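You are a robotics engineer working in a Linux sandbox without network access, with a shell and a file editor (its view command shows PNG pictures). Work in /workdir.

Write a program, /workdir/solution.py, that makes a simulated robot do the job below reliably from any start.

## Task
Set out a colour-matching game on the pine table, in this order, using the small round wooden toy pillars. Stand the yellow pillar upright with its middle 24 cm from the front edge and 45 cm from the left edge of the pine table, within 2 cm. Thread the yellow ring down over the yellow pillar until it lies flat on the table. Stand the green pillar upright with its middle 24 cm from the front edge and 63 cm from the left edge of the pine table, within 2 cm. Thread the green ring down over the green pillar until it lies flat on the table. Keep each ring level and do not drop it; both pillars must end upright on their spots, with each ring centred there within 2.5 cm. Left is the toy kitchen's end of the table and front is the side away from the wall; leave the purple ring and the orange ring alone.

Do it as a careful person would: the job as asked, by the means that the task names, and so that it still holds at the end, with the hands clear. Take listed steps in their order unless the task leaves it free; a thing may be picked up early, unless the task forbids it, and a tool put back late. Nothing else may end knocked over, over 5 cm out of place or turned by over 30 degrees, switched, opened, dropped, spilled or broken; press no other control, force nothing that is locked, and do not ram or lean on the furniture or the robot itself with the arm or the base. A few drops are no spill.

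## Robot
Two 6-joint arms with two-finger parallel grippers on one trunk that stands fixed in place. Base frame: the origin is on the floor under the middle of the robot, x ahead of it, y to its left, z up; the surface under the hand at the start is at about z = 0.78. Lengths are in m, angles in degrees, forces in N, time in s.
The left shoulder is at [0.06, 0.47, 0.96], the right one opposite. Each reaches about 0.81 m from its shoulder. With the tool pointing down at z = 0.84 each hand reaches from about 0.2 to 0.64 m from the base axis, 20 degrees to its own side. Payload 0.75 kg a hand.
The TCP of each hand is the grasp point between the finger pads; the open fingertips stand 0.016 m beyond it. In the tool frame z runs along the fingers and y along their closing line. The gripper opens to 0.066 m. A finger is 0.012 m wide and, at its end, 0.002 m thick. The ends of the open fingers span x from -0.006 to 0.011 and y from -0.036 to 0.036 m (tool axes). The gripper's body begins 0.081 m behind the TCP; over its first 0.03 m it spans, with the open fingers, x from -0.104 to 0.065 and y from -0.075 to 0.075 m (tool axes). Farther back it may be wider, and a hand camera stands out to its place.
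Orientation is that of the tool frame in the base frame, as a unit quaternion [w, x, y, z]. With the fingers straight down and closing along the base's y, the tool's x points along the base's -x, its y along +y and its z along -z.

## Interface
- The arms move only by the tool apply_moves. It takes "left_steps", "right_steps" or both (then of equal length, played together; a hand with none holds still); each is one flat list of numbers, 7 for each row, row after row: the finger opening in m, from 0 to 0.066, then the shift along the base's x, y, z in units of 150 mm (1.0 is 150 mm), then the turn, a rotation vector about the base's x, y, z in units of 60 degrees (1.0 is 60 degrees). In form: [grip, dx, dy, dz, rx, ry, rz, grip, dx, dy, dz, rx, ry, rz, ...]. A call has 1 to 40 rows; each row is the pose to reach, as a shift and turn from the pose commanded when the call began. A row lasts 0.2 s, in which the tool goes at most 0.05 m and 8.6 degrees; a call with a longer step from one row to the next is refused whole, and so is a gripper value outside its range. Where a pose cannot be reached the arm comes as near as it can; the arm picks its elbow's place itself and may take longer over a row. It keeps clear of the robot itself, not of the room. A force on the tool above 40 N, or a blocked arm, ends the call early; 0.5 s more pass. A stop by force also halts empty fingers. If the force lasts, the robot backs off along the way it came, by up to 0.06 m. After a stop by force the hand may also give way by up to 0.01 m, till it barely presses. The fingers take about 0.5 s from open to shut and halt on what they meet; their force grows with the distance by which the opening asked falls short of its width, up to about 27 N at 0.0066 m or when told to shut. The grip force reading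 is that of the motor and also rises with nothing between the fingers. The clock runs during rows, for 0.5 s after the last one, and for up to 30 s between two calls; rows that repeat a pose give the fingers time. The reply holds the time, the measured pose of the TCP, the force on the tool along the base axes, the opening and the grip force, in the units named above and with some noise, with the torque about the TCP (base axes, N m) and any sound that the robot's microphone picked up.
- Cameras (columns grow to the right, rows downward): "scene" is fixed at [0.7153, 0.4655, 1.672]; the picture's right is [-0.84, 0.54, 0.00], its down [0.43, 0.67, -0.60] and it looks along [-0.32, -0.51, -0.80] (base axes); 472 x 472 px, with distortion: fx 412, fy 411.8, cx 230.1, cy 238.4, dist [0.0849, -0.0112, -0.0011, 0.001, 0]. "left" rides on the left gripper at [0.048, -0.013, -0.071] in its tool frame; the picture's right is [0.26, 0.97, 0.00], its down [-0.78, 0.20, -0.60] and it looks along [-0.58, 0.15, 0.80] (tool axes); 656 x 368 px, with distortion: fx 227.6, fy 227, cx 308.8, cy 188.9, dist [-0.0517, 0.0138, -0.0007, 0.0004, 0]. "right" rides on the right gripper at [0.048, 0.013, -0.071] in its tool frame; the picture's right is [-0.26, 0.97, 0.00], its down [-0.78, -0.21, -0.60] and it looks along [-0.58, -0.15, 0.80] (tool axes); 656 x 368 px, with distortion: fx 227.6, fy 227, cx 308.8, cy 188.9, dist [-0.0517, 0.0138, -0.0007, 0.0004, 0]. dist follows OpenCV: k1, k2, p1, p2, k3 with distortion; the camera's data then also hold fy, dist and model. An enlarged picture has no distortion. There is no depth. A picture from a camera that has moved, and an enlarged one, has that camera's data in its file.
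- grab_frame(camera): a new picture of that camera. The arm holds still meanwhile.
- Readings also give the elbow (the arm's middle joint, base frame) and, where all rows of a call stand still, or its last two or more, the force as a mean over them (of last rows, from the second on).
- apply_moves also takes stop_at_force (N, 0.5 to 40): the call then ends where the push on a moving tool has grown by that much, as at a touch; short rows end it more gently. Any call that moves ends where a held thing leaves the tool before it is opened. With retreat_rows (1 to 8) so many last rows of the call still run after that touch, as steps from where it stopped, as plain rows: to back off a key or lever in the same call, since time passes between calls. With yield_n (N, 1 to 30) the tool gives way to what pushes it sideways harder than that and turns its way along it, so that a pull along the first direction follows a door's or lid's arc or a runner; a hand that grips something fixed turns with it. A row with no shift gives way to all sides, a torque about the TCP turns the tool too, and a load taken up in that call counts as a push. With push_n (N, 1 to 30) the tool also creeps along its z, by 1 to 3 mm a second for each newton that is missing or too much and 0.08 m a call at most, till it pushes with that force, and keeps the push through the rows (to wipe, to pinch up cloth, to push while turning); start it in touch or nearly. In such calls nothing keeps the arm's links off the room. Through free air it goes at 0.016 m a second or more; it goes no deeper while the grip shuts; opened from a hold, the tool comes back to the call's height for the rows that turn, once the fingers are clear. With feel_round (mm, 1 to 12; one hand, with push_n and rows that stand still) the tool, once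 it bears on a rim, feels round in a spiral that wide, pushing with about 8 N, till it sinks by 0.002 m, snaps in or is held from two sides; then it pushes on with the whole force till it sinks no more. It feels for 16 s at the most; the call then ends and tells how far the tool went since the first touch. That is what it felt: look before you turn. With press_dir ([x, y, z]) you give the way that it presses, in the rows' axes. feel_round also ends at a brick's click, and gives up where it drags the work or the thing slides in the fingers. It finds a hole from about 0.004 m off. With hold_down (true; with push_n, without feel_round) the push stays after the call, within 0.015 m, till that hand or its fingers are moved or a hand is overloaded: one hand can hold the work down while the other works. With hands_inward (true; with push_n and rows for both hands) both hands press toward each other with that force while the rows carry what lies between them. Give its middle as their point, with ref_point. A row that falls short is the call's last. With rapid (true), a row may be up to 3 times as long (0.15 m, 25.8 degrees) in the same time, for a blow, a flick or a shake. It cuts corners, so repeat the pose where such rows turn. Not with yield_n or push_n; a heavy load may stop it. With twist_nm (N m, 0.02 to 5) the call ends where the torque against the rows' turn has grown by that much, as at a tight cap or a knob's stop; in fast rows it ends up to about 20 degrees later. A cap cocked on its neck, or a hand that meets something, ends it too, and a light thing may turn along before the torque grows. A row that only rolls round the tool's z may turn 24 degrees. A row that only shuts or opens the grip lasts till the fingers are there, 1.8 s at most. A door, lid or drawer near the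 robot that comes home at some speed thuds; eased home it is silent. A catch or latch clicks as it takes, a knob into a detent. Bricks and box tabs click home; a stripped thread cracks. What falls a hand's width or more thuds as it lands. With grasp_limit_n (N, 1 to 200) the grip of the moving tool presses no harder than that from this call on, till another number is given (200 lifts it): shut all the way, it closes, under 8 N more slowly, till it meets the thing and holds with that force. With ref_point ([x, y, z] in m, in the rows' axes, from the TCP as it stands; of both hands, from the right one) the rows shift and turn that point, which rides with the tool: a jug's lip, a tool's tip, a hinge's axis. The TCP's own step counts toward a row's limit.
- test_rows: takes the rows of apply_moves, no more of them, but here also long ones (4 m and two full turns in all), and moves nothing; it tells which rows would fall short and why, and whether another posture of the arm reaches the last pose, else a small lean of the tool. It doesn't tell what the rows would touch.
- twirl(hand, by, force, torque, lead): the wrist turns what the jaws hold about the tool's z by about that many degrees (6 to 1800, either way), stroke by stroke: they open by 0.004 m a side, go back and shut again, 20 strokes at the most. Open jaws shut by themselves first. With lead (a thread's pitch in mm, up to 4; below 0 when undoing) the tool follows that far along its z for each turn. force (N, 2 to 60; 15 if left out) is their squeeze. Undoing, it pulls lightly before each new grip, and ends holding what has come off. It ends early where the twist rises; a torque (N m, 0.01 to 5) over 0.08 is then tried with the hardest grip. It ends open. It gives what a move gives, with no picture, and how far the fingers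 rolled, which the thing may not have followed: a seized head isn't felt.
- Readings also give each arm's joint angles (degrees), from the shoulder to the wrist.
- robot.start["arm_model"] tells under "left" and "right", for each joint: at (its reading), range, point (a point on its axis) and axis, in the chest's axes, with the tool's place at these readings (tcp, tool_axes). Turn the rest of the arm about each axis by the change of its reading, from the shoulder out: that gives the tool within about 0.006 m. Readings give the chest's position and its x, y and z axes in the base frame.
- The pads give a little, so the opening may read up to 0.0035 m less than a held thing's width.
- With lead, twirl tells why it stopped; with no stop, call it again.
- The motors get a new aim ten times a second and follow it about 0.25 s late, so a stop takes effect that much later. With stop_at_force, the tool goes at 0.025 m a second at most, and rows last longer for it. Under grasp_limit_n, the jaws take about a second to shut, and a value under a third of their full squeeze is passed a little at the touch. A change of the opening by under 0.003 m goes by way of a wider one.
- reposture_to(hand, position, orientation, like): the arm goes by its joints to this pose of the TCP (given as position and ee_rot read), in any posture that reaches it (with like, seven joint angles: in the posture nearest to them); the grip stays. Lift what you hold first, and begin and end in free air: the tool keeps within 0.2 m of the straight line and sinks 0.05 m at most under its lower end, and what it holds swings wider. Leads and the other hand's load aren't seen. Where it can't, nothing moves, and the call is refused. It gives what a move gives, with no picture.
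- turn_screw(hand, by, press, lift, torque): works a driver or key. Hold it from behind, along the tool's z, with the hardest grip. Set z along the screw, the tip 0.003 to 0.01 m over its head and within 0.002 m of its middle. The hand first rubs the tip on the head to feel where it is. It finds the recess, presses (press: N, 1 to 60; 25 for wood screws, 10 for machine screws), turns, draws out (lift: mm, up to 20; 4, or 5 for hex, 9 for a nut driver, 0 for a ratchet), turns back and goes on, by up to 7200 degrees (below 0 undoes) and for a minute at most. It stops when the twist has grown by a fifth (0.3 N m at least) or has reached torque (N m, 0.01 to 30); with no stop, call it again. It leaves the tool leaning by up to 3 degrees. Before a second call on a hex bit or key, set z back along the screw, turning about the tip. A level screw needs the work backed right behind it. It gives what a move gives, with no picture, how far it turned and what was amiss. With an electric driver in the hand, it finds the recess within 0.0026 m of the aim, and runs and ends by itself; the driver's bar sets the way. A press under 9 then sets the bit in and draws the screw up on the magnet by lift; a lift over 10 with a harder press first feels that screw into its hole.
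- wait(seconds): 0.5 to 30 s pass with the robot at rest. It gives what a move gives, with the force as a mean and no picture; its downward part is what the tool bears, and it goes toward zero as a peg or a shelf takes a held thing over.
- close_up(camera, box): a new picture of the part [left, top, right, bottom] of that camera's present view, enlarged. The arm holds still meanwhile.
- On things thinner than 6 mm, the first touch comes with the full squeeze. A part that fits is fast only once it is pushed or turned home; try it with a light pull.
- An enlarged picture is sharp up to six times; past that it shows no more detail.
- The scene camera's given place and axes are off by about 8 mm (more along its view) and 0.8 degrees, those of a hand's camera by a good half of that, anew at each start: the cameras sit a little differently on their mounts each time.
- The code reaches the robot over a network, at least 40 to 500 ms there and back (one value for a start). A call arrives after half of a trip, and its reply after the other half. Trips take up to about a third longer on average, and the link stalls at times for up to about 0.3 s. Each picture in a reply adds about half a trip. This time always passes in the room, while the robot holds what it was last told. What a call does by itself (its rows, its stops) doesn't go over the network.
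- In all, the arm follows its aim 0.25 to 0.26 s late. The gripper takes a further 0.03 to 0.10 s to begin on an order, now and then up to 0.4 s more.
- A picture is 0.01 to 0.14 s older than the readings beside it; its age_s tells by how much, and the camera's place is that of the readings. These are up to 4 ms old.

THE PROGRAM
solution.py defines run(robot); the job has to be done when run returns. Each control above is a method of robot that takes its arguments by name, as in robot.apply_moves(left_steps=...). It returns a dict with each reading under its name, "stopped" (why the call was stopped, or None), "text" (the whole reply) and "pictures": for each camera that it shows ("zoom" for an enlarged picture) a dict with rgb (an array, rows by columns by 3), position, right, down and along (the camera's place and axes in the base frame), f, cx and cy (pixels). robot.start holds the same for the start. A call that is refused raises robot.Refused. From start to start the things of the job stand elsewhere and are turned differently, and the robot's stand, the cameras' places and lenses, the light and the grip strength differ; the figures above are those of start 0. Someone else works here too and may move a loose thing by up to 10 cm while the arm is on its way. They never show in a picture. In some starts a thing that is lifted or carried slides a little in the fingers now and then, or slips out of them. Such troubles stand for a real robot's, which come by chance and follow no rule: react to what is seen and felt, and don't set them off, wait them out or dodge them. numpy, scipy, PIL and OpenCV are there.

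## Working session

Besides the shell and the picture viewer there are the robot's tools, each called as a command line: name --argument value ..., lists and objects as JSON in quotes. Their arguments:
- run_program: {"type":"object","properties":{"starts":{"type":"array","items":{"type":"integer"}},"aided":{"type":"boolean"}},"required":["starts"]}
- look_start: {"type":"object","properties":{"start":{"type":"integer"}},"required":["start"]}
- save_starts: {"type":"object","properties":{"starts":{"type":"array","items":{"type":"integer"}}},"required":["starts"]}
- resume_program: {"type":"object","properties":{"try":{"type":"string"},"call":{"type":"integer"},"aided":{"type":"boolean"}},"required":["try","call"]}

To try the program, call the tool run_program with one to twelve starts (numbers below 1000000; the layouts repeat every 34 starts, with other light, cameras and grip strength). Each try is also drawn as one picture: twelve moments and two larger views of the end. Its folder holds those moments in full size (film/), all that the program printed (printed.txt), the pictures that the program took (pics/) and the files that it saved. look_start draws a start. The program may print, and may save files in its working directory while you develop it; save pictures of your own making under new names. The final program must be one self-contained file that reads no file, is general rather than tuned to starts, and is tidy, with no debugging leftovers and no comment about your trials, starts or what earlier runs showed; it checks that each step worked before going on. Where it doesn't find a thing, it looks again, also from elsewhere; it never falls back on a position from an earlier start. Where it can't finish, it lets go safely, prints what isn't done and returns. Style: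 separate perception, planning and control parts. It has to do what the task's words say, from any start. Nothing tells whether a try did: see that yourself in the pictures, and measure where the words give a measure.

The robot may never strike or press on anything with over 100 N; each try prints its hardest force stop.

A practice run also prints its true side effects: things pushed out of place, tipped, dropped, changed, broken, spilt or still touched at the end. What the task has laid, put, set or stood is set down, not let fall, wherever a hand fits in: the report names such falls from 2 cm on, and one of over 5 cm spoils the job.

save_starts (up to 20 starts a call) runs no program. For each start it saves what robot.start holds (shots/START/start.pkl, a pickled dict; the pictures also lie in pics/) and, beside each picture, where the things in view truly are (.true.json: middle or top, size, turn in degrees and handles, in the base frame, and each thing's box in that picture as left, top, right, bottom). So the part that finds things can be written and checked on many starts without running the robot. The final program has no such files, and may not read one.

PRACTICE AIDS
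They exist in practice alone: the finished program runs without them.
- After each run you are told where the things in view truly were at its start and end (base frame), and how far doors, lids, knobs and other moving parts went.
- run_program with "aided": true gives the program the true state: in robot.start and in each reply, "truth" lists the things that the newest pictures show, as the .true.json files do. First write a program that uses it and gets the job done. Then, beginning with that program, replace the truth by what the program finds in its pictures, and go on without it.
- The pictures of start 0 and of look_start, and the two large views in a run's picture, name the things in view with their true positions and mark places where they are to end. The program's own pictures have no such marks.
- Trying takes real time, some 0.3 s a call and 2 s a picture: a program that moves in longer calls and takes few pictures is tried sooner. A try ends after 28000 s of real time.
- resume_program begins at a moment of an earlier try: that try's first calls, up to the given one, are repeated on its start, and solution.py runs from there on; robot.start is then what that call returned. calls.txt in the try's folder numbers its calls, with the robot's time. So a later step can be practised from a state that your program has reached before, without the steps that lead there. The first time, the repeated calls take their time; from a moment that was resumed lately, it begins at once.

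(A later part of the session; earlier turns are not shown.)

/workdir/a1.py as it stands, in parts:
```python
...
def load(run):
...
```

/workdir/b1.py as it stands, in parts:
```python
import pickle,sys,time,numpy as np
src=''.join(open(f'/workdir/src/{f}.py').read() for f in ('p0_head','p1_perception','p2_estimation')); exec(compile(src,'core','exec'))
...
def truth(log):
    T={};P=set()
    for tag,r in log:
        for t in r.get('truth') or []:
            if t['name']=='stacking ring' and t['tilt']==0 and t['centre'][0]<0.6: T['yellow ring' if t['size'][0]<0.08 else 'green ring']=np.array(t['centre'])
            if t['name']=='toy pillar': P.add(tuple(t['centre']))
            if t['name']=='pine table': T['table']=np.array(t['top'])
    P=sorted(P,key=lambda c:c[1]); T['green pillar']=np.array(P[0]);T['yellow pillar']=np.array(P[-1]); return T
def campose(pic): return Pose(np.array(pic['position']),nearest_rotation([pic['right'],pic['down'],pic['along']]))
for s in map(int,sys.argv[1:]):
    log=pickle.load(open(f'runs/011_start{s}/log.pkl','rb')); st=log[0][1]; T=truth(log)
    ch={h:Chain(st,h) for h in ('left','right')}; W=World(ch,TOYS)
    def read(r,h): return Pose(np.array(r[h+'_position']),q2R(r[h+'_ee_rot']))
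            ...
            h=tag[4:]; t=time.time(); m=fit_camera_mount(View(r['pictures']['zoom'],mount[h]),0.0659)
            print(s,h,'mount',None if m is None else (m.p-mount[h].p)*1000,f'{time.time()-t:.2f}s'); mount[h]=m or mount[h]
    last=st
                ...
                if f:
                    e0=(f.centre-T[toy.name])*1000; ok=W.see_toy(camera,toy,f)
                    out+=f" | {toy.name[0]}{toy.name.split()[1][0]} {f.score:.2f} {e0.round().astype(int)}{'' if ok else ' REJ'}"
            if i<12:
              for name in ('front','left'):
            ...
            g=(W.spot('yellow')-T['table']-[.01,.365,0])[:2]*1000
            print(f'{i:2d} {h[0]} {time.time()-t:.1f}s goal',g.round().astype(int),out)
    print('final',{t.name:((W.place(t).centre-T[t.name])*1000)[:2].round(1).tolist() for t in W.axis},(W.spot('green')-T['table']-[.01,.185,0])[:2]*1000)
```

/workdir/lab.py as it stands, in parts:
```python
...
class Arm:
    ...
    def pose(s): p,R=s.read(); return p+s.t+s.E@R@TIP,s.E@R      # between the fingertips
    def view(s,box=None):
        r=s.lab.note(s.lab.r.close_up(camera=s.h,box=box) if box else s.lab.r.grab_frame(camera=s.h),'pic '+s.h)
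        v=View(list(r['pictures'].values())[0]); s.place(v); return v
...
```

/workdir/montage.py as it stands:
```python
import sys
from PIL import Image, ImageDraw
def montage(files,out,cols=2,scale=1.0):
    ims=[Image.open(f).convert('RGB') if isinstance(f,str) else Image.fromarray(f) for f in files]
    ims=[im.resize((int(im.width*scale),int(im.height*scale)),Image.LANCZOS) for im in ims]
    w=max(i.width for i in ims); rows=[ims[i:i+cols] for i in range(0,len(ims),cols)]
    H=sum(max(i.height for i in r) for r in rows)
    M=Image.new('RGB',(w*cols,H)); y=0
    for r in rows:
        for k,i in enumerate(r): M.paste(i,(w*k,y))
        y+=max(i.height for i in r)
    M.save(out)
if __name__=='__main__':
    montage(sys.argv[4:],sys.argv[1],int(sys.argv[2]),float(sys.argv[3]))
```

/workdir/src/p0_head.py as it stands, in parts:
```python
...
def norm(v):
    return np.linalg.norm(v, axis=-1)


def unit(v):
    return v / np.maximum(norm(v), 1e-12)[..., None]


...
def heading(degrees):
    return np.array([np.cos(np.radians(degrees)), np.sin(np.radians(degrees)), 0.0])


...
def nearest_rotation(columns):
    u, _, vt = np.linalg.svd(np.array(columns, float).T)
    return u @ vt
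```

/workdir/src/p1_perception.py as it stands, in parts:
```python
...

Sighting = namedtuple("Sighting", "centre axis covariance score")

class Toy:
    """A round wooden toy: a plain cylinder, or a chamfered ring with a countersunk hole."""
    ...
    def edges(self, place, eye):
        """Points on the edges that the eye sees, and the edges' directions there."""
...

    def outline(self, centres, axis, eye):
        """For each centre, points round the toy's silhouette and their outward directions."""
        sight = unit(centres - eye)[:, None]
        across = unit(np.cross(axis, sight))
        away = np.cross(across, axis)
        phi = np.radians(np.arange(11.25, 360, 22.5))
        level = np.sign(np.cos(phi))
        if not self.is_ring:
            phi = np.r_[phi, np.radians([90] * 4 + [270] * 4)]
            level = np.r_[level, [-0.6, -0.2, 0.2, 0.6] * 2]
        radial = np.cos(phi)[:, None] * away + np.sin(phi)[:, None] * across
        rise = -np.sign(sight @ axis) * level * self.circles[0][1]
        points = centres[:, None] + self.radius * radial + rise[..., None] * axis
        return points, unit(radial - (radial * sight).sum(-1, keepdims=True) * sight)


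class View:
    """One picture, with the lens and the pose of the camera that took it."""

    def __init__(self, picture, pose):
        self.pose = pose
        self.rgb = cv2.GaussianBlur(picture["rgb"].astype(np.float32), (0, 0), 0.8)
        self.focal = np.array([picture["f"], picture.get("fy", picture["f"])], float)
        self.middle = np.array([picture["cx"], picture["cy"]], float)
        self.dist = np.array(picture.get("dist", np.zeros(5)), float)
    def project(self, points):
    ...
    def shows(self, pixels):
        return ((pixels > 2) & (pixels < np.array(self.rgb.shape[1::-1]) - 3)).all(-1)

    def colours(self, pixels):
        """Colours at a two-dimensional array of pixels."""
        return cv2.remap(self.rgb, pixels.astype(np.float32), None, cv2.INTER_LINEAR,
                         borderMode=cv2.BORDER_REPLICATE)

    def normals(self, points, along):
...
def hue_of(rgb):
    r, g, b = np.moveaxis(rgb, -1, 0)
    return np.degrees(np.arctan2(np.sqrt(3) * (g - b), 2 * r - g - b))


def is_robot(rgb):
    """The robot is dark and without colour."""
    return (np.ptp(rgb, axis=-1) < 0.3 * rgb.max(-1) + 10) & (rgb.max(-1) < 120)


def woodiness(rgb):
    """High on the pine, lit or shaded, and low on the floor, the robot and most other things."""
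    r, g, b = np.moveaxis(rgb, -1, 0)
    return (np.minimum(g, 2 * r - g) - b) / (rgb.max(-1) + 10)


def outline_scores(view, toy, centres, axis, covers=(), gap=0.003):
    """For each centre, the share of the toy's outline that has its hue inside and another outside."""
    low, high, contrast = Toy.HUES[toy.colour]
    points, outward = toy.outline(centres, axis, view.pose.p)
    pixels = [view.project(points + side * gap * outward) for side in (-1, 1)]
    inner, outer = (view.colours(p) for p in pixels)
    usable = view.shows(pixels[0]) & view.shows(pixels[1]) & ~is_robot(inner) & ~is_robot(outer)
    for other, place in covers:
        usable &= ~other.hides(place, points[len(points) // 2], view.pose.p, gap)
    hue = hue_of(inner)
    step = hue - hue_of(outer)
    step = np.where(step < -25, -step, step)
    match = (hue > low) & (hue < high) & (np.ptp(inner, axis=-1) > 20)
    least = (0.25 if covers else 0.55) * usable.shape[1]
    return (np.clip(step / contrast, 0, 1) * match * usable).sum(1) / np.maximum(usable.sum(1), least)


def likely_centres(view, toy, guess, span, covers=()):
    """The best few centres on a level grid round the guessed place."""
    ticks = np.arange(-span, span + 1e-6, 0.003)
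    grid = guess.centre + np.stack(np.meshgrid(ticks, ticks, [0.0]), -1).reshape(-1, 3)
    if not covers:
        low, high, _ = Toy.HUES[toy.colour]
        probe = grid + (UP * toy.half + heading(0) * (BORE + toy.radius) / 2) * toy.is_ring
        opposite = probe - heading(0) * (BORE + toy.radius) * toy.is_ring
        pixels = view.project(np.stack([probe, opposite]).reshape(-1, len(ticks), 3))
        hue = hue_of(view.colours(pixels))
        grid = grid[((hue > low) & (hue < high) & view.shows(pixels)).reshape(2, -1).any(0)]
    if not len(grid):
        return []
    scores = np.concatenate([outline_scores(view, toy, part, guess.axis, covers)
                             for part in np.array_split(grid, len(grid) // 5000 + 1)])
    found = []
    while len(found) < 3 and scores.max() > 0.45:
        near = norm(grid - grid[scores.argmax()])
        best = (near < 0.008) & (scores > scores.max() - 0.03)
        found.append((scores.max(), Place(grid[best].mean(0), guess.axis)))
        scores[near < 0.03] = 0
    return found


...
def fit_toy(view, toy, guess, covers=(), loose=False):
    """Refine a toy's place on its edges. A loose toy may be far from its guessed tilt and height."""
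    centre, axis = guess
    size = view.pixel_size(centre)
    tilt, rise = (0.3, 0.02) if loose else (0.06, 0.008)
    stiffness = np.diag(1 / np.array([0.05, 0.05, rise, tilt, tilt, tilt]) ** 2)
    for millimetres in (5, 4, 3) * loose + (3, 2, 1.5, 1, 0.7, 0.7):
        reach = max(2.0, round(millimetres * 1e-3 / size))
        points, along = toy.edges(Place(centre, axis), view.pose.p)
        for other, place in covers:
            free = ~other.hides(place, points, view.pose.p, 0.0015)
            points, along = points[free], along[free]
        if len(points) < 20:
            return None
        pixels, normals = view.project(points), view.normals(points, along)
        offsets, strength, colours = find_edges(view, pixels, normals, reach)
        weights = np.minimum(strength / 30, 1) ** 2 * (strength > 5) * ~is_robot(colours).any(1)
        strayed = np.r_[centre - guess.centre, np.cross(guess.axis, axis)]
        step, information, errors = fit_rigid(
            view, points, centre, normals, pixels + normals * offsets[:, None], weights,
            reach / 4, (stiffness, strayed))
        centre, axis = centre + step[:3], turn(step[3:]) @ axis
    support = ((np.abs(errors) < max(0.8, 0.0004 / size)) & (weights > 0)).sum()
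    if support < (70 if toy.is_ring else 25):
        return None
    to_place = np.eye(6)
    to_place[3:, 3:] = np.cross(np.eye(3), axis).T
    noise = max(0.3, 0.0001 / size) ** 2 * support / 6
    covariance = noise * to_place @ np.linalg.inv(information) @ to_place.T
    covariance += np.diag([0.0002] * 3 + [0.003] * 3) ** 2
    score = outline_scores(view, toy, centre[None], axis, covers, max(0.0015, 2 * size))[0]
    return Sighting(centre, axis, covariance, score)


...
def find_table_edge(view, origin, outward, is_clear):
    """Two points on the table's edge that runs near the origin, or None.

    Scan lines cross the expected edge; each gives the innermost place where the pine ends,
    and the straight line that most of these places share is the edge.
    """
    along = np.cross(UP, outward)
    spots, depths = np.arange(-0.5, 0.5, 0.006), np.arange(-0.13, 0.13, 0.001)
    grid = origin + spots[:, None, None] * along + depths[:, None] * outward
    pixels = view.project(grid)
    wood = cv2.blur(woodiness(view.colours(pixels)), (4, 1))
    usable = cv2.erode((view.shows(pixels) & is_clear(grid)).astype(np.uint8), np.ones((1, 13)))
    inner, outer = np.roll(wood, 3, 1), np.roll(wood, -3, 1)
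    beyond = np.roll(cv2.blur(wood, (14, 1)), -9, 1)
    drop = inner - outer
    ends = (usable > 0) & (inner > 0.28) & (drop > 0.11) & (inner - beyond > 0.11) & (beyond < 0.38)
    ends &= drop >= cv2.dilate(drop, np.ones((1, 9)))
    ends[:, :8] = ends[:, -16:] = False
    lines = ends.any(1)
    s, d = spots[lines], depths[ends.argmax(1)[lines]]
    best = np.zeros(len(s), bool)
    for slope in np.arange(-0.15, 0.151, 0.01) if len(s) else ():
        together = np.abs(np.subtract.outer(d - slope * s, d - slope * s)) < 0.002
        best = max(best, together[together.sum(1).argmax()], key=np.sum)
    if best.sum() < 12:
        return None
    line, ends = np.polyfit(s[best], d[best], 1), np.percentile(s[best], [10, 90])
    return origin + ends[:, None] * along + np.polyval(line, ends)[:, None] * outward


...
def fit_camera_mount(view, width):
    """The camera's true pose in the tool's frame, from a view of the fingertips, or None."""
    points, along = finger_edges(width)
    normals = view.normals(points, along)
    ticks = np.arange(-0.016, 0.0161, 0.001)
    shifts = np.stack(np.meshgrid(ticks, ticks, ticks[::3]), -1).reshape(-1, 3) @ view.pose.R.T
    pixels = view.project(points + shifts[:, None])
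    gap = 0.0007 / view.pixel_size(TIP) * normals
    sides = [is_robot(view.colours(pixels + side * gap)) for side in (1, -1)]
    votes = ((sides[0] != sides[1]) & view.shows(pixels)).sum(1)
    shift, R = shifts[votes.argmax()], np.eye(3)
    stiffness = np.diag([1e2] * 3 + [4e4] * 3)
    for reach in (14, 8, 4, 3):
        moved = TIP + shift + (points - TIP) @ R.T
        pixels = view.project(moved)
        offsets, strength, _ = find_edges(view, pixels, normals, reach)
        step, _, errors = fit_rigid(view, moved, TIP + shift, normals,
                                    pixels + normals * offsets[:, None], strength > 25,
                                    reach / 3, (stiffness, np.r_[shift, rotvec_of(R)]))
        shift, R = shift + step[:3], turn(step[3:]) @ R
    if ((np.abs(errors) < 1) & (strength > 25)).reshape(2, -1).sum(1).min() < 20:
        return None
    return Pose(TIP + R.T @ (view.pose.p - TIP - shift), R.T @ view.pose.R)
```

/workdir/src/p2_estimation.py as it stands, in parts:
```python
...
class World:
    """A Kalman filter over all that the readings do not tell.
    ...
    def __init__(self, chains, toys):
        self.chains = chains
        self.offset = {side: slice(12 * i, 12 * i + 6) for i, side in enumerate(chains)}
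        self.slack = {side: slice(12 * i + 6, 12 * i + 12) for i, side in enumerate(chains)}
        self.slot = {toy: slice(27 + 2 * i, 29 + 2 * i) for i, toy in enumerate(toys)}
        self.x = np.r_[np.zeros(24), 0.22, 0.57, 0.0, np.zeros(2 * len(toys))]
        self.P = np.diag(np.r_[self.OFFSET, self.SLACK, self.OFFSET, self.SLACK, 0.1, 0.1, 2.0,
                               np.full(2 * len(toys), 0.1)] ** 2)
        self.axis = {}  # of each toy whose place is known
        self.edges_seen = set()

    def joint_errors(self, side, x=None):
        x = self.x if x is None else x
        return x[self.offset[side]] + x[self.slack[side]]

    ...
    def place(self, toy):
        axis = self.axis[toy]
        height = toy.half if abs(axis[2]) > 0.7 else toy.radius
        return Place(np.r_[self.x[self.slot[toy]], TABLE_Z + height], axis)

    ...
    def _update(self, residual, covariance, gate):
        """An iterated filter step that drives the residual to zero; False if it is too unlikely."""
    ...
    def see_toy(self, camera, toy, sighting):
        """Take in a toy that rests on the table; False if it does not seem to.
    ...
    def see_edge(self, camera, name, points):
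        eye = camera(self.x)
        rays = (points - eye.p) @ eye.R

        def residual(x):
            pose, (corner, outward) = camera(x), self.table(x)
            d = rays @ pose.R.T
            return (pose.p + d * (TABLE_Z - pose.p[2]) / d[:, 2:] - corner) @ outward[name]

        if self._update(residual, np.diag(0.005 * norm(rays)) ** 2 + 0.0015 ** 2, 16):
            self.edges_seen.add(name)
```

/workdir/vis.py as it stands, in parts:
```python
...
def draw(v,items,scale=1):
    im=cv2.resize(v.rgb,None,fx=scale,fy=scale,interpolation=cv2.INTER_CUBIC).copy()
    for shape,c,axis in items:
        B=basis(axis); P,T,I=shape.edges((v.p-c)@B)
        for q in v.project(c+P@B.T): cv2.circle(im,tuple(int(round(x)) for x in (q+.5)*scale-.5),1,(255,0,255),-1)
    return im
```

View /workdir/view/m.png

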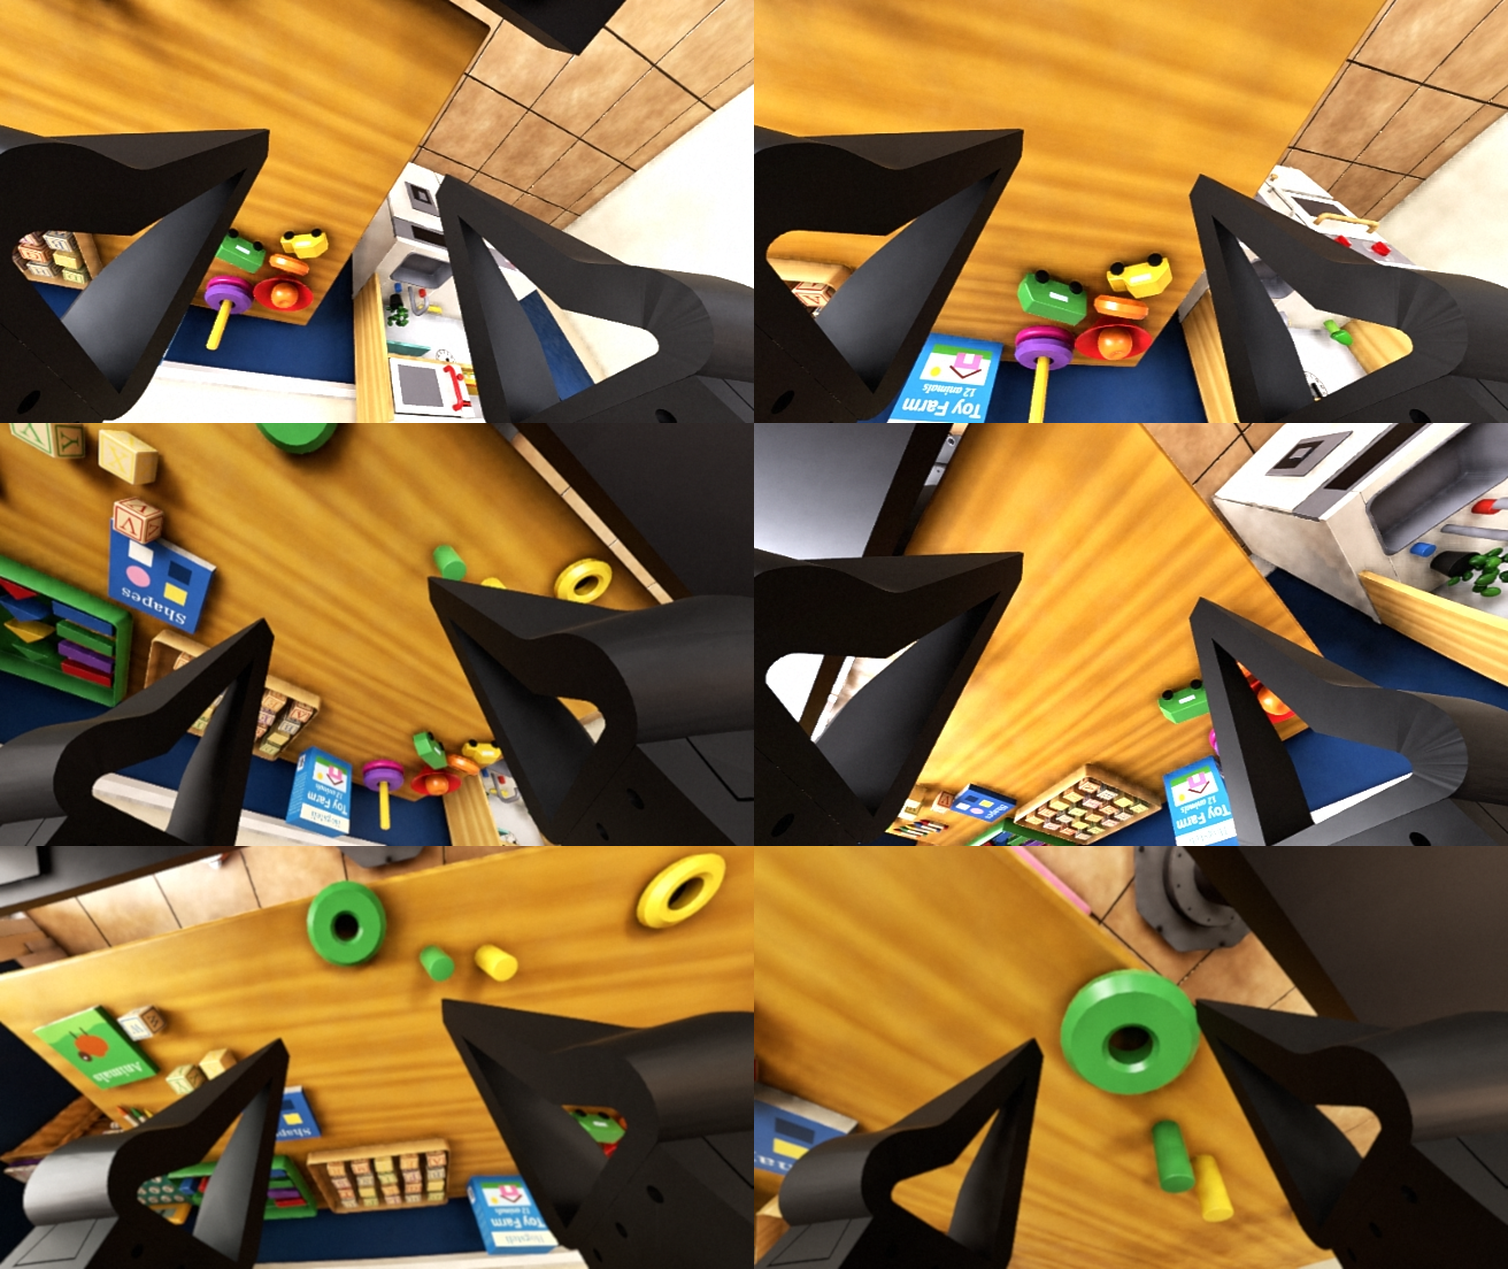

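```bash
cd /workdir; python3 - <<'E'
s=open('src/p1_perception.py').read()
a=s.index('    def outline(self'); b=s.index('class View:')
s=s[:a]+'''    def outline(self, centres, axis, eye):
        """For each centre, points round the toy's silhouette and their outward directions."""
        sight = unit(centres - eye)[:, None]
        across = unit(np.cross(axis, sight))
        away = np.cross(across, axis)
        phi = np.radians(np.arange(11.25, 360, 22.5))
        level = np.sign(np.cos(phi))
        if not self.is_ring:
            phi = np.r_[phi, np.radians([90] * 4 + [270] * 4)]
            level = np.r_[level, [-0.6, -0.2, 0.2, 0.6] * 2]
        radial = np.cos(phi)[:, None] * away + np.sin(phi)[:, None] * across
        rise = (-np.sign(sight @ axis) * level)[..., None] * axis
        rim = self.radius * radial + self.circles[0][1] * rise
        outward = unit(np.cross(np.cross(axis, radial), centres[:, None] + rim - eye))
        outward *= np.sign((outward * rim).sum(-1, keepdims=True))
        if self.is_ring:
            chamfer = self.CHAMFER * (rise - radial)
            rim += chamfer * ((chamfer * outward).sum(-1, keepdims=True) > 0)
        return centres[:, None] + rim, outward


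'''+s[b:]
s=s.replace("def outline_scores(view, toy, centres, axis, covers=(), gap=0.003):","def outline_scores(view, toy, centres, axis, covers=()):")
s=s.replace('''    low, high, contrast = Toy.HUES[toy.colour]
    points, outward''','''    (low, high, contrast), gap = Toy.HUES[toy.colour], 0.003
    points, outward''')
s=s.replace("    score = outline_scores(view, toy, centre[None], axis, covers, max(0.0015, 2 * size))[0]\n    return Sighting(centre, axis, covariance, score)",
"    score = outline_scores(view, toy, centre[None], axis, covers)[0]\n    view.dbg = (support, (weights > 0).sum(), len(points))\n    return Sighting(centre, axis, covariance, score)")
a=s.index('    wood = cv2.blur(woodiness'); b=s.index('    lines = ends.any(1)')
s=s[:a]+'''    colours = view.colours(pixels)
    sharp, broad = (np.roll(colours, -n, 1) - np.roll(colours, n, 1) for n in (2, 6))
    step = norm(sharp - broad / 3)
    wood = cv2.blur(woodiness(colours), (7, 1))
    inner, outer = np.roll(cv2.dilate(wood, np.ones((1, 19))), 13, 1), np.roll(wood, -6, 1)
    usable = cv2.erode((view.shows(pixels) & is_clear(grid)).astype(np.uint8), np.ones((1, 19))) > 0
    ends = usable & (inner > 0.3) & (outer < np.minimum(inner - 0.12, 0.38))
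    ends &= (step > 14) & (step >= cv2.dilate(step, np.ones((1, 13))))
    ends[:, :22] = ends[:, -10:] = False
'''+s[b:]
s=s.replace("    if not covers:\n        low, high, _","    if span > 0.05:\n        grid = grid[unit(view.pose.p - grid)[:, 2] > 0.64]\n    if not covers:\n        low, high, _")
s=s.replace('''        pixels = view.project(np.stack([probe, opposite]).reshape(-1, len(ticks), 3))
        hue = hue_of(view.colours(pixels))
        grid = grid[((hue > low) & (hue < high) & view.shows(pixels)).reshape(2, -1).any(0)]''','''        pixels = view.project(np.stack([probe, opposite]))
        hue = hue_of(view.colours(pixels))
        grid = grid[((hue > low) & (hue < high) & view.shows(pixels)).any(0)]''')
s=s.replace('''        """Colours at a two-dimensional array of pixels."""
        return cv2.remap(self.rgb, pixels.astype(np.float32), None, cv2.INTER_LINEAR,
                         borderMode=cv2.BORDER_REPLICATE)
''','''        count = pixels.size // 2
        block = np.resize(pixels.astype(np.float32), (count // 1000 + 1, 1000, 2))
        found = cv2.remap(self.rgb, block, None, cv2.INTER_LINEAR, borderMode=cv2.BORDER_REPLICATE)
        return found.reshape(-1, 3)[:count].reshape(*pixels.shape[:-1], 3)
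''')
open('src/p1_perception.py','w').write(s)
s=open('b1.py').read()
s=s.replace("{f.score:.2f} {e0","{f.score:.2f} {v.dbg[0]}/{v.dbg[1]}/{v.dbg[2]} {e0").replace("if i<12:","if i<9:").replace("            print(f'{i:2d}","            if out: print(f'{i:2d}").replace("print(s,h,'mount',None if m is None else (m.p-mount[h].p)*1000,f'{time.time()-t:.2f}s');","assert m;")
open('b1.py','w').write(s)
E
python3 b1.py 4 21 9 2>&1 | cut -c1-200
```

```text
 2 l 0.5s goal [-26   5]  | yr 1.00 116/127/236 [11 20  1] | left [0.2 7.8]
 7 l 0.4s goal [5 6]  | yr 0.93 168/193/238 [ 8  7 -4] | front [15.2 10.7] | left [4.9 5.1]
 8 r 0.5s goal [-2 -3]  | yr 1.00 181/201/227 [24  2  7] | gr 1.00 141/162/230 [ 0  4 -3] | yp 1.00 30/52/113 [ 3  0 -1] | gp 0.92 34/55/111 [ 0  0 -8] | front [ -4.2 -17.6]
11 r 0.4s goal [ 1 -1]  | gr 1.00 140/155/230 [-7  4  3] | gp 1.00 40/56/109 [  0   3 -12]
14 l 0.2s goal [ 1 -4]  | yr 1.00 206/224/234 [ 6 -4  0]
15 r 0.2s goal [ 3 -2]  | gr 1.00 152/189/232 [ 0 -4  2]
17 l 0.1s goal [ 3 -5]  | yr 1.00 190/208/234 [ 5 -5  0]
18 r 0.1s goal [ 4 -4]  | gr 1.00 167/196/230 [0 0 1]
20 l 0.1s goal [ 3 -5]  | yr 0.80 187/206/223 [ 4 -4  1]
21 r 0.1s goal [ 4 -2]  | gr 1.00 145/159/217 [-4  0  2]
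23 l 0.1s goal [ 5 -3]  | yr 1.00 199/221/234 [9 2 0]
24 r 0.1s goal [ 6 -2]  | gr 1.00 167/193/221 [ 4 -3  2]
26 l 0.2s goal [ 5 -2]  | yp 0.74 27/43/109 [-14 209   4]
27 r 0.1s goal [ 5 -2]  | gp 0.83 47/53/113 [ 8  0 -2]
29 l 0.2s goal [4 0]  | yp 0.99 97/107/109 [ 7 -1 -6]
33 r 0.2s goal [6 2]  | yp 0.82 49/70/113 [ 7  5 -3] | gp 0.88 84/111/111 [ 9  2 -2]
final {'yellow ring': [8.1, 3.6], 'green ring': [5.3, -0.0], 'yellow pillar': [8.6, 2.6], 'green pillar': [6.7, 0.3]} [5.  2.1]
 2 l 0.5s goal [ 28 -24]  | left [-31.2 -28.3]
 7 l 0.4s goal [28 -4]  | yr 0.79 81/156/228 [352 233   7] | left [-3.8 -6.3]
 8 r 0.4s goal [-4 -1]  | gr 0.94 133/156/234 [-11   3  -3] | yp 1.00 94/113/113 [ 3  3 -1] | gp 1.00 35/67/113 [14  2 -7] | front [1.9 7.1]
11 r 0.4s goal [-3 -2]  | yr 1.00 151/169/228 [10  0  9] | gp 1.00 35/38/109 [ 16   1 -12]
14 l 0.1s goal [-6  3]  | yr 1.00 210/223/234 [-2 14 -2]
15 r 0.1s goal [-10  -1]  | gr 1.00 167/183/232 [11  2  5]
17 l 0.1s goal [-11   2]  | yr 1.00 180/201/232 [3 4 0]
18 r 0.1s goal [-13   2]  | gr 1.00 169/183/230 [5 2 2]
20 l 0.1s goal [-9  0]  | yr 0.80 179/202/225 [4 4 0]
21 r 0.1s goal [-10   1]  | gr 1.00 172/181/217 [3 0 2]
23 l 0.1s goal [-9  0]  | yr 1.00 198/213/232 [ 9 11  0]
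24 r 0.1s goal [-8  0]  | gr 1.00 153/163/221 [5 0 1]
29 l 0.1s goal [-8  0]  | yp 0.96 92/107/109 [11  5 -3]
33 r 0.1s goal [-8  0]  | gp 0.88 91/110/111 [ 7  4 -3]
final {'yellow ring': [8.5, 4.6], 'green ring': [5.0, 0.5], 'yellow pillar': [9.5, 5.7], 'green pillar': [8.9, 3.0]} [-11.4  -0.2]
Traceback (most recent call last):
  File "/workdir/b1.py", line 26, in <module>
    assert m; mount[h]=m or mount[h]
           ^
AssertionError
```

```bash
cd /workdir; python3 - <<'E'
s=open('src/p1_perception.py').read()
s=s.replace('''    sides = [is_robot(view.colours(pixels + side * gap)) for side in (1, -1)]
    votes = ((sides[0] != sides[1]) & view.shows(pixels)).sum(1)
''','''    step = norm(view.colours(pixels + gap) - view.colours(pixels - gap))
    votes = (step / (step + 40) * view.shows(pixels)).sum(1)
''')
s=s.replace('''    for millimetres in (5, 4, 3) * loose + (3, 2, 1.5, 1, 0.7, 0.7):
        reach = max(2.0, round(millimetres * 1e-3 / size))
''','''    for grade in (7, 6, 5) * loose + (4, 4, 3, 2, 1.5, 1.5):
        reach = round(grade * max(1, 0.0006 / size))
''')
open('src/p1_perception.py','w').write(s)
s=open('b1.py').read()
s=s.replace("for s in map(int,sys.argv[1:]):","""def draw(v,items,scale=2):
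    im=cv2.resize(v.rgb.astype(np.uint8),None,fx=scale,fy=scale,interpolation=cv2.INTER_CUBIC).copy()
    for toy,f in items:
        for q in v.project(toy.edges(Place(f.centre,f.axis),v.pose.p)[0]): cv2.circle(im,tuple(int(round(x)) for x in (q+.5)*scale-.5),1,(255,0,255),-1)
    return im
_up=World._update
def up(self,r,c,g):
    ok=_up(self,r,c,g)
    if not ok: print('      gate fail',r(self.x)*1000,np.sqrt(np.diag(c))*1000)
    return ok
World._update=up
ims=[]
for s in map(int,sys.argv[1:]):""")
s=s.replace("ok=W.see_toy(camera,toy,f)","u=v.project(f.centre).astype(int); im=draw(v,[(toy,f)],3); ims.append(np.pad(im,((150,150),(150,150),(0,0)))[3*u[1]:3*u[1]+300,3*u[0]:3*u[0]+300]) if not toy.is_ring else 0; ok=W.see_toy(camera,toy,f)")
s+="\nfrom montage import montage; montage(ims[:20],'view/m.png',5,1)\n"
open('b1.py','w').write(s)
E
python3 b1.py 21 9 2>&1 | cut -c1-200
```

```text
 2 l 0.4s goal [ 28 -24]  | left [-31.2 -28.3]
 7 l 0.3s goal [28  5]  | yr 0.78 82/164/229 [353 233   7] | left [4.3 1.9]
 8 r 0.3s goal [-4  7]  | gr 1.00 133/156/234 [-11   2  -3] | yp 1.00 95/113/113 [ 3  3 -1] | gp 1.00 29/48/113 [15  3 -7] | front [2.2 7.5]
      gate fail [-344.4 -254.1    9.2    9.8  -12. ] [ 0.9  4.8  4.6 28.3 21.5]
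11 r 0.3s goal [-3  6]  | yr 1.00 152/169/228 [10  0  9] | gp 1.00 32/43/111 [ 16   1 -12]
14 l 0.1s goal [-6  7]  | yr 1.00 210/224/234 [ 1 16 -2]
15 r 0.1s goal [-10   3]  | gr 1.00 166/183/232 [11  2  5]
17 l 0.1s goal [-11   4]  | yr 1.00 178/202/232 [ 4  4 -1]
18 r 0.1s goal [-13   5]  | gr 1.00 170/183/230 [6 2 2]
20 l 0.1s goal [-9  2]  | yr 0.80 179/201/225 [4 4 0]
21 r 0.1s goal [-10   3]  | gr 1.00 171/181/217 [3 0 2]
23 l 0.1s goal [-10   2]  | yr 1.00 197/213/232 [10 11  1]
24 r 0.1s goal [-8  2]  | gr 1.00 154/163/221 [5 0 1]
29 l 0.1s goal [-8  2]  | yp 0.96 93/108/109 [11  5 -3]
33 r 0.1s goal [-9  1]  | gp 0.88 90/110/111 [ 7  4 -3]
final {'yellow ring': [8.7, 4.6], 'green ring': [5.1, 0.5], 'yellow pillar': [9.8, 5.7], 'green pillar': [9.1, 2.9]} [-11.6   1.5]
 2 l 0.7s goal [-23 -10]  | yr 0.73 140/162/237 [-5 -2  0] | left [-12.8  -8.3]
 7 l 0.5s goal [ 6 -9]  | front [14.  10.8] | left [-8.2 -5.9]
 8 r 0.5s goal [  3 -10]  | yr 1.00 205/220/228 [22  4  8] | gr 0.94 159/164/234 [-4  3 -3] | yp 1.00 31/56/113 [ 9  3 -8] | gp 0.79 46/64/111 [ 6  1 -9] | front [ -1.1 -13.9]
11 r 0.3s goal [ 4 -8]  | gr 0.88 146/153/227 [-3  3  2]
14 l 0.2s goal [ 3 -5]  | yr 1.00 177/209/234 [ 9 -2  3]
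15 r 0.2s goal [ 4 -5]  | gr 1.00 179/195/232 [ 0 -1  1]
17 l 0.1s goal [ 4 -7]  | yr 0.75 186/222/234 [ 5 -1  0]
18 r 0.2s goal [ 4 -6]  | gr 1.00 173/190/230 [0 1 0]
21 r 0.1s goal [ 5 -5]  | gr 0.94 166/174/219 [-2  1  2]
23 l 0.1s goal [ 5 -6]  | yr 0.92 191/216/229 [10  4  2]
24 r 0.2s goal [ 6 -5]  | gr 0.93 168/178/221 [ 2 -1  0]
27 r 0.2s goal [ 6 -5]  | gp 0.91 32/41/103 [10  8 -7]
29 l 0.3s goal [ 6 -6]  | yp 0.84 91/105/109 [12  1 -3]
final {'yellow ring': [7.9, 1.9], 'green ring': [4.2, -1.1], 'yellow pillar': [6.8, -0.3], 'green pillar': [6.3, -0.3]} [ 4.5 -5.9]
```

View /workdir/view/m.png

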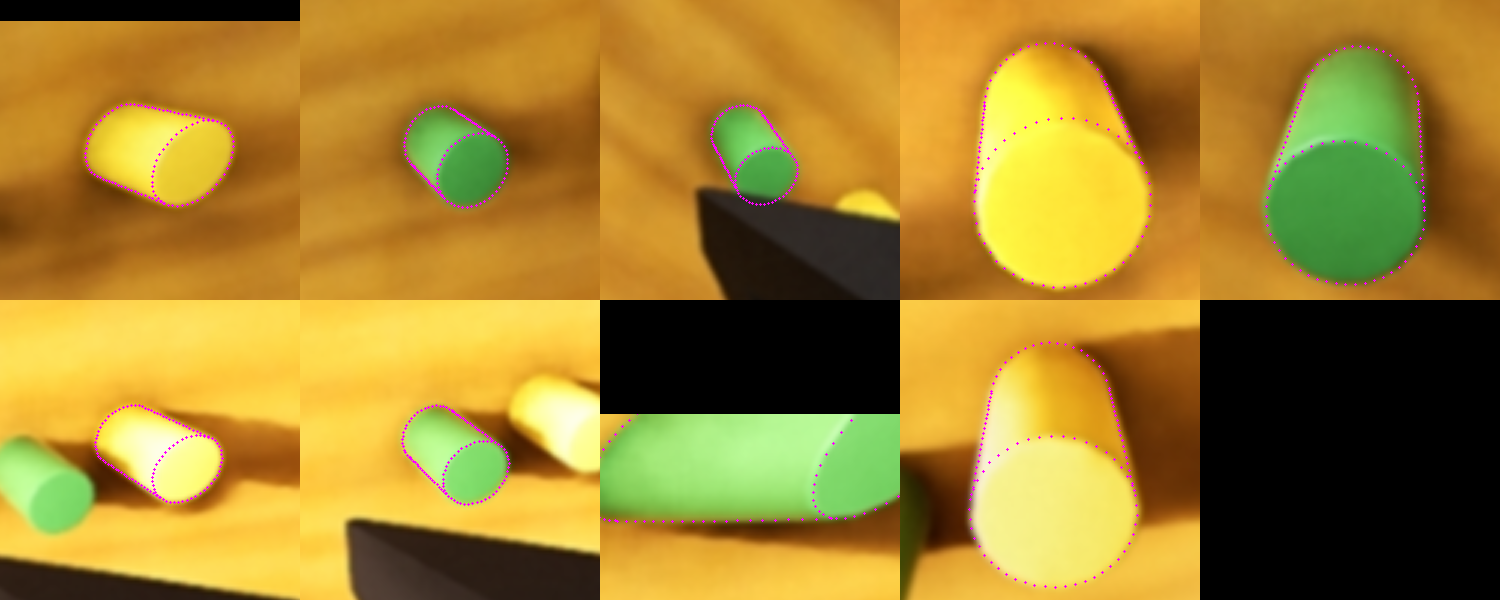

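```bash
cd /workdir; python3 - <<'E'
s=open('b1.py').read()
s=s.replace("            if out: print(f'{i:2d}","            if out and 'v' in os.environ: print('        ',{t.name[0]+t.name.split()[1][0]:((W.place(t).centre-T[t.name])*1000)[:2].round().astype(int).tolist() for t in W.axis},'yaw %.1f'%W.x[26],'sd',np.sqrt(np.diag(W.P))[24:27]*[1000,1000,1],W.joint_errors(h))\n            if out: print(f'{i:2d}").replace("import pickle,","import os,pickle,")
s=s.replace("T=truth(log)","T=truth(log); print(s,{k:v[:2].tolist() for k,v in T.items()})")
open('b1.py','w').write(s)
E
v=1 python3 b1.py 21 2>&1 | cut -c1-200
```

```text
21 {'table': [0.42, -0.295], 'yellow ring': [0.244, 0.179], 'green ring': [0.288, -0.259], 'green pillar': [0.329, -0.011], 'yellow pillar': [0.325, 0.081]}
         {} yaw -0.3 sd [100.   25.9   1.7] [-0.1 -0.  -0.  -0.5  0.1  0.2]
 2 l 0.5s goal [ 28 -24]  | left [-31.2 -28.3]
         {'yr': [355, 251]} yaw -0.3 sd [100.   13.4   1.5] [-0.1  0.2  0.5 -2.5  0.8 -0.5]
 7 l 0.4s goal [28  5]  | yr 0.78 82/164/229 [353 233   7] | left [4.3 1.9]
         {'yr': [355, 254], 'gr': [17, -3], 'yp': [17, 3], 'gp': [17, 0]} yaw 0.2 sd [20.1 13.4  1.3] [-0.2 -0.2 -0.4 -3.3 -1.1  1.2]
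 8 r 0.5s goal [-4  7]  | gr 1.00 133/156/234 [-11   2  -3] | yp 1.00 95/113/113 [ 3  3 -1] | gp 1.00 29/48/113 [15  3 -7] | front [2.2 7.5]
      gate fail [-344.4 -254.1    9.2    9.8  -12. ] [ 0.9  4.8  4.6 28.3 21.5]
         {'yr': [15, 0], 'gr': [17, -5], 'yp': [18, 1], 'gp': [19, -2]} yaw 0.0 sd [20.  13.4  1.3] [-0.1 -0.2 -0.3 -4.1 -1.   1.4]
11 r 0.4s goal [-3  6]  | yr 1.00 152/169/228 [10  0  9] | gp 1.00 32/43/111 [ 16   1 -12]
         {'yr': [7, 8], 'gr': [13, 2], 'yp': [11, 9], 'gp': [12, 6]} yaw 0.1 sd [17.9  9.   1.1] [ 0.3  0.3 -0.1 -3.5  0.1 -0.4]
14 l 0.2s goal [-6  7]  | yr 1.00 210/224/234 [ 1 16 -2]
         {'yr': [7, 6], 'gr': [7, 1], 'yp': [9, 7], 'gp': [9, 4]} yaw -0.4 sd [17.8  8.7  1. ] [ 1.2  0.   0.1 -3.4 -1.3  2.8]
15 r 0.2s goal [-10   3]  | gr 1.00 166/183/232 [11  2  5]
         {'yr': [8, 4], 'gr': [7, 0], 'yp': [10, 5], 'gp': [10, 3]} yaw -0.3 sd [17.4  8.1  1. ] [ 0.4  0.3 -0.1 -3.9 -0.2 -0.6]
17 l 0.1s goal [-11   4]  | yr 1.00 178/202/232 [ 4  4 -1]
         {'yr': [8, 5], 'gr': [6, 1], 'yp': [10, 6], 'gp': [9, 3]} yaw -0.4 sd [17.3  8.   1. ] [ 1.1  0.1  0.1 -3.8 -1.1  3.2]
18 r 0.1s goal [-13   5]  | gr 1.00 170/183/230 [6 2 2]
         {'yr': [9, 4], 'gr': [6, 0], 'yp': [10, 5], 'gp': [10, 3]} yaw -0.8 sd [16.1  7.2  0.9] [-0.1  0.3  0.2 -3.7 -0.8 -2. ]
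20 l 0.1s goal [-9  2]  | yr 0.80 179/201/225 [4 4 0]
         {'yr': [9, 5], 'gr': [5, 1], 'yp': [10, 6], 'gp': [9, 3]} yaw -0.8 sd [16.1  7.1  0.9] [ 1.2  0.1 -0.  -3.4 -1.6  3.6]
21 r 0.1s goal [-10   3]  | gr 1.00 171/181/217 [3 0 2]
         {'yr': [11, 4], 'gr': [6, 0], 'yp': [12, 5], 'gp': [11, 2]} yaw -0.9 sd [15.7  6.6  0.9] [-0.1  0.5 -0.2 -3.3 -1.2 -2.2]
23 l 0.1s goal [-10   2]  | yr 1.00 197/213/232 [10 11  1]
         {'yr': [11, 4], 'gr': [6, 0], 'yp': [12, 5], 'gp': [11, 2]} yaw -0.9 sd [15.7  6.6  0.9] [ 1.   0.3 -0.2 -3.6 -1.3  3.1]
24 r 0.1s goal [-8  2]  | gr 1.00 154/163/221 [5 0 1]
         {'yr': [9, 5], 'gr': [6, 1], 'yp': [10, 6], 'gp': [10, 3]} yaw -0.9 sd [15.5  6.1  0.9] [ 0.   0.1 -0.  -3.5 -0.3 -2.2]
29 l 0.1s goal [-8  2]  | yp 0.96 93/108/109 [11  5 -3]
         {'yr': [9, 5], 'gr': [5, 0], 'yp': [10, 6], 'gp': [9, 3]} yaw -1.0 sd [15.4  6.1  0.9] [ 1.3 -0.1 -0.2 -4.2 -1.2  3.4]
33 r 0.1s goal [-9  1]  | gp 0.88 90/110/111 [ 7  4 -3]
final {'yellow ring': [8.7, 4.6], 'green ring': [5.1, 0.5], 'yellow pillar': [9.8, 5.7], 'green pillar': [9.1, 2.9]} [-11.6   1.5]
```

```bash
cd /workdir; cat > b2.py <<'E'
import pickle,numpy as np
src=''.join(open(f'/workdir/src/{f}.py').read() for f in ('p0_head','p1_perception','p2_estimation')); exec(compile(src,'core','exec'))
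from montage import montage
def campose(pic): return Pose(np.array(pic['position']),nearest_rotation([pic['right'],pic['down'],pic['along']]))
ims=[]
for s in (21,13,18,25,4,9):
    L=pickle.load(open(f'runs/011_start{s}/log.pkl','rb')); pic=L[8][1]['pictures']['right']; v=View(pic,campose(pic))
    Y,X=np.meshgrid(np.arange(0.2,-0.5,-0.001),np.arange(0.29,0.14,-0.001)); P=np.stack([X,Y,0*X+.78],-1); u=v.project(P); c=v.colours(u)*v.shows(u)[...,None]
    e=find_table_edge(v,np.array([0.22,-0.12,.78]),heading(180),lambda P:np.ones(P.shape[:-1],bool)); im=c.astype(np.uint8).copy()
    if e is not None:
        for p in e: cv2.circle(im,(int((0.2-p[1])*1000),int((0.29-p[0])*1000)),2,(255,0,255),-1)
    ims+=[im,cv2.applyColorMap(np.uint8(np.clip(woodiness(c)/0.7,0,1)*255),cv2.COLORMAP_TURBO)[...,::-1].copy()]
montage(ims,'view/m.png',2,1.1)
E
python3 b2.py
```

```text
(no output)
```

View /workdir/view/m.png

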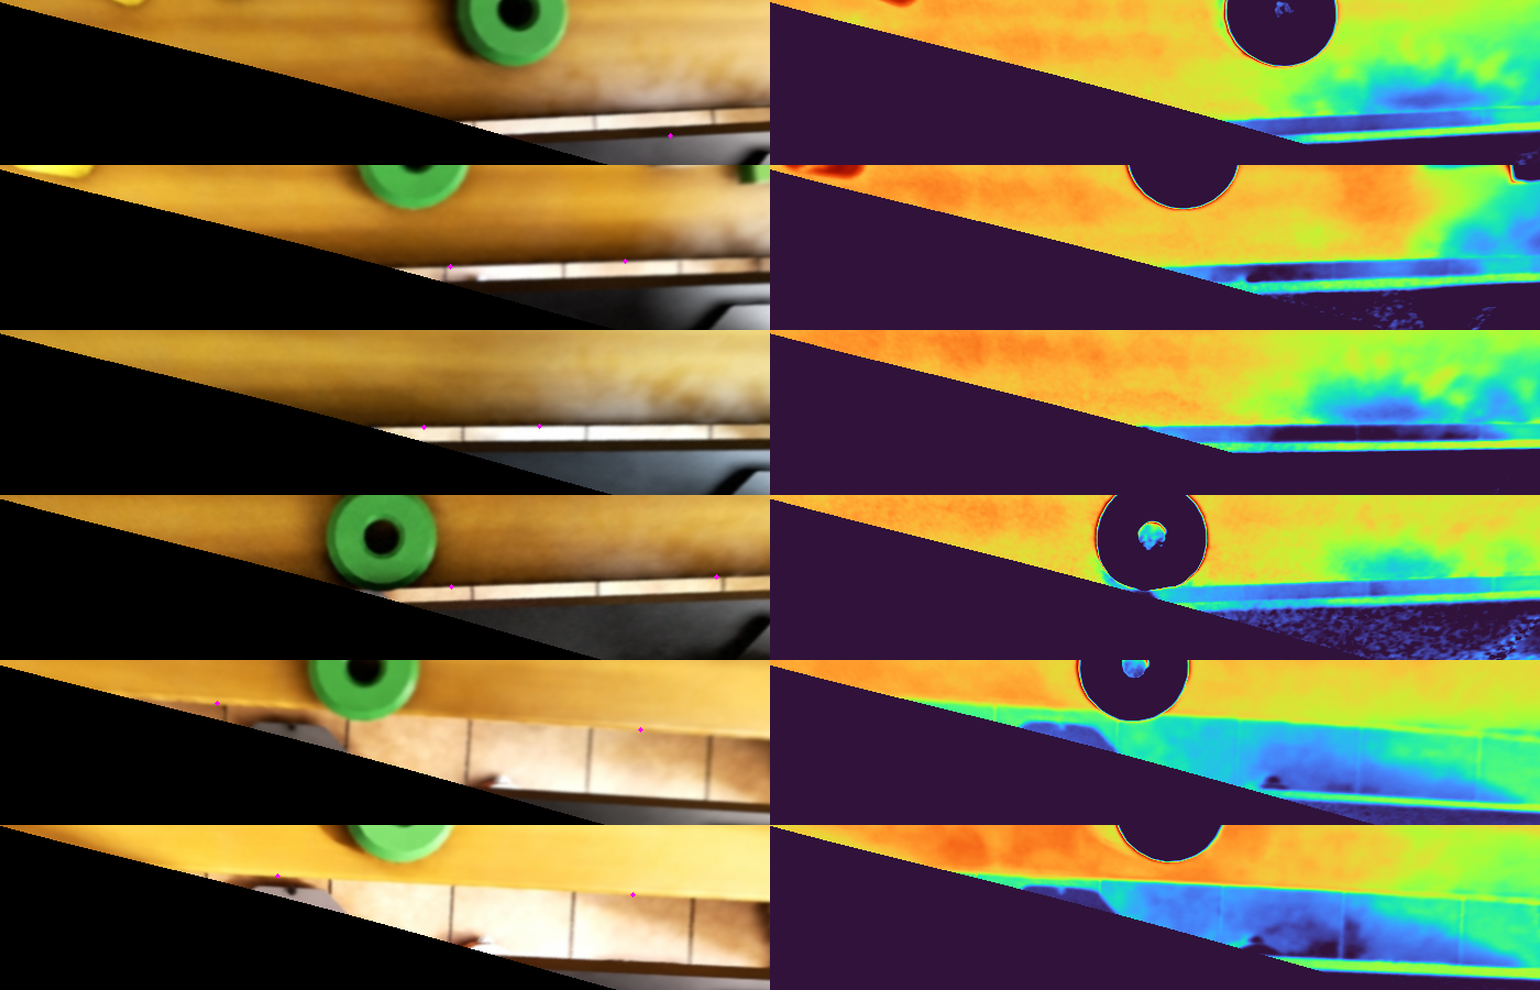

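```bash
cd /workdir; python3 - <<'E'
s=open('src/p1_perception.py').read()
s=s.replace("inner, outer = np.roll(cv2.dilate(wood, np.ones((1, 19))), 13, 1), np.roll(wood, -6, 1)","inner, outer = cv2.dilate(wood, np.ones((1, 80)), anchor=(79, 0)), np.roll(wood, -6, 1)")
s=s.replace("    view.dbg = (support, (weights > 0).sum(), len(points))\n","    DBG[tuple(centre)] = (support, (weights > 0).sum(), len(points))\n")
s=s.replace("    if support < (70 if toy.is_ring else 25):","    if support < max(70 if toy.is_ring else 25, 0.62 * (weights > 0).sum()):")
s=s.replace('Sighting = namedtuple(','DBG = {}\nSighting = namedtuple(')
open('src/p1_perception.py','w').write(s)
s=open('src/p2_estimation.py').read()
s=s.replace('self.edges_seen = set()','self.edge_votes = {"front": 0, "left": 0}  # pictures that agree on each edge')
s=s.replace('''        if self._update(residual, np.diag(0.005 * norm(rays)) ** 2 + 0.0015 ** 2, 16):
            self.edges_seen.add(name)
''','''        covariance = np.diag(0.005 * norm(rays)) ** 2 + 0.0015 ** 2
        if self._update(residual, covariance, 11):
            self.edge_votes[name] += 1
        elif self.edge_votes[name] == 1:
            i = self.TABLE.start + list(self.edge_votes).index(name)
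            self.P[i, i] += 0.1 ** 2
            self.edge_votes[name] = int(self._update(residual, covariance, 11))
''')
open('src/p2_estimation.py','w').write(s)
s=open('b1.py').read()
s=s.replace("{v.dbg[0]}/{v.dbg[1]}/{v.dbg[2]}","{'%d/%d/%d'%DBG[tuple(f.centre)]}").replace("if out: print(f'{i:2d}","if out and i<9: print(f'{i:2d}").replace("print(s,{k:v[:2].tolist() for k,v in T.items()})","print(s)")
open('b1.py','w').write(s)
E
python3 b1.py 4 9 10 13 18 21 25 32 2>&1 | cut -c1-200
```

```text
4
 2 l 0.5s goal [-26   5]  | yr 1.00 116/128/236 [11 20  1] | left [0.5 8.1]
 7 l 0.5s goal [5 6]  | yr 0.93 168/192/238 [ 8  7 -4] | front [14.8 10.5] | left [5.1 5.3]
 8 r 0.4s goal [-2 -3]  | yr 1.00 186/203/227 [24  2  7] | gr 1.00 141/161/230 [ 0  4 -3] | yp 1.00 94/103/113 [ 3  1 -1] | gp 0.92 96/113/113 [ 0  0 -8] | front [ -4.8 -25.2]
final {'yellow ring': [7.4, 1.4], 'green ring': [4.9, -2.0], 'yellow pillar': [6.8, -0.9], 'green pillar': [5.7, -2.4]} [4.4 0.1]
9
 2 l 0.5s goal [-23 -10]  | yr 0.73 140/162/237 [-5 -2  0] | left [-12.8  -8.3]
 7 l 0.5s goal [ 6 -9]  | front [14.  10.8] | left [-8.2 -5.9]
 8 r 0.5s goal [  3 -10]  | yr 1.00 205/220/228 [22  4  8] | gr 0.94 159/164/234 [-4  3 -3] | yp 1.00 93/112/113 [ 9  3 -8] | gp 0.79 108/111/113 [ 6  1 -9] | front [ -1.7 -19.5]
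final {'yellow ring': [8.0, 1.9], 'green ring': [4.2, -1.1], 'yellow pillar': [6.9, -0.2], 'green pillar': [6.3, -0.3]} [ 4.5 -5.8]
10
Traceback (most recent call last):
  File "/workdir/b1.py", line 38, in <module>
    assert m; mount[h]=m or mount[h]
           ^
AssertionError
```

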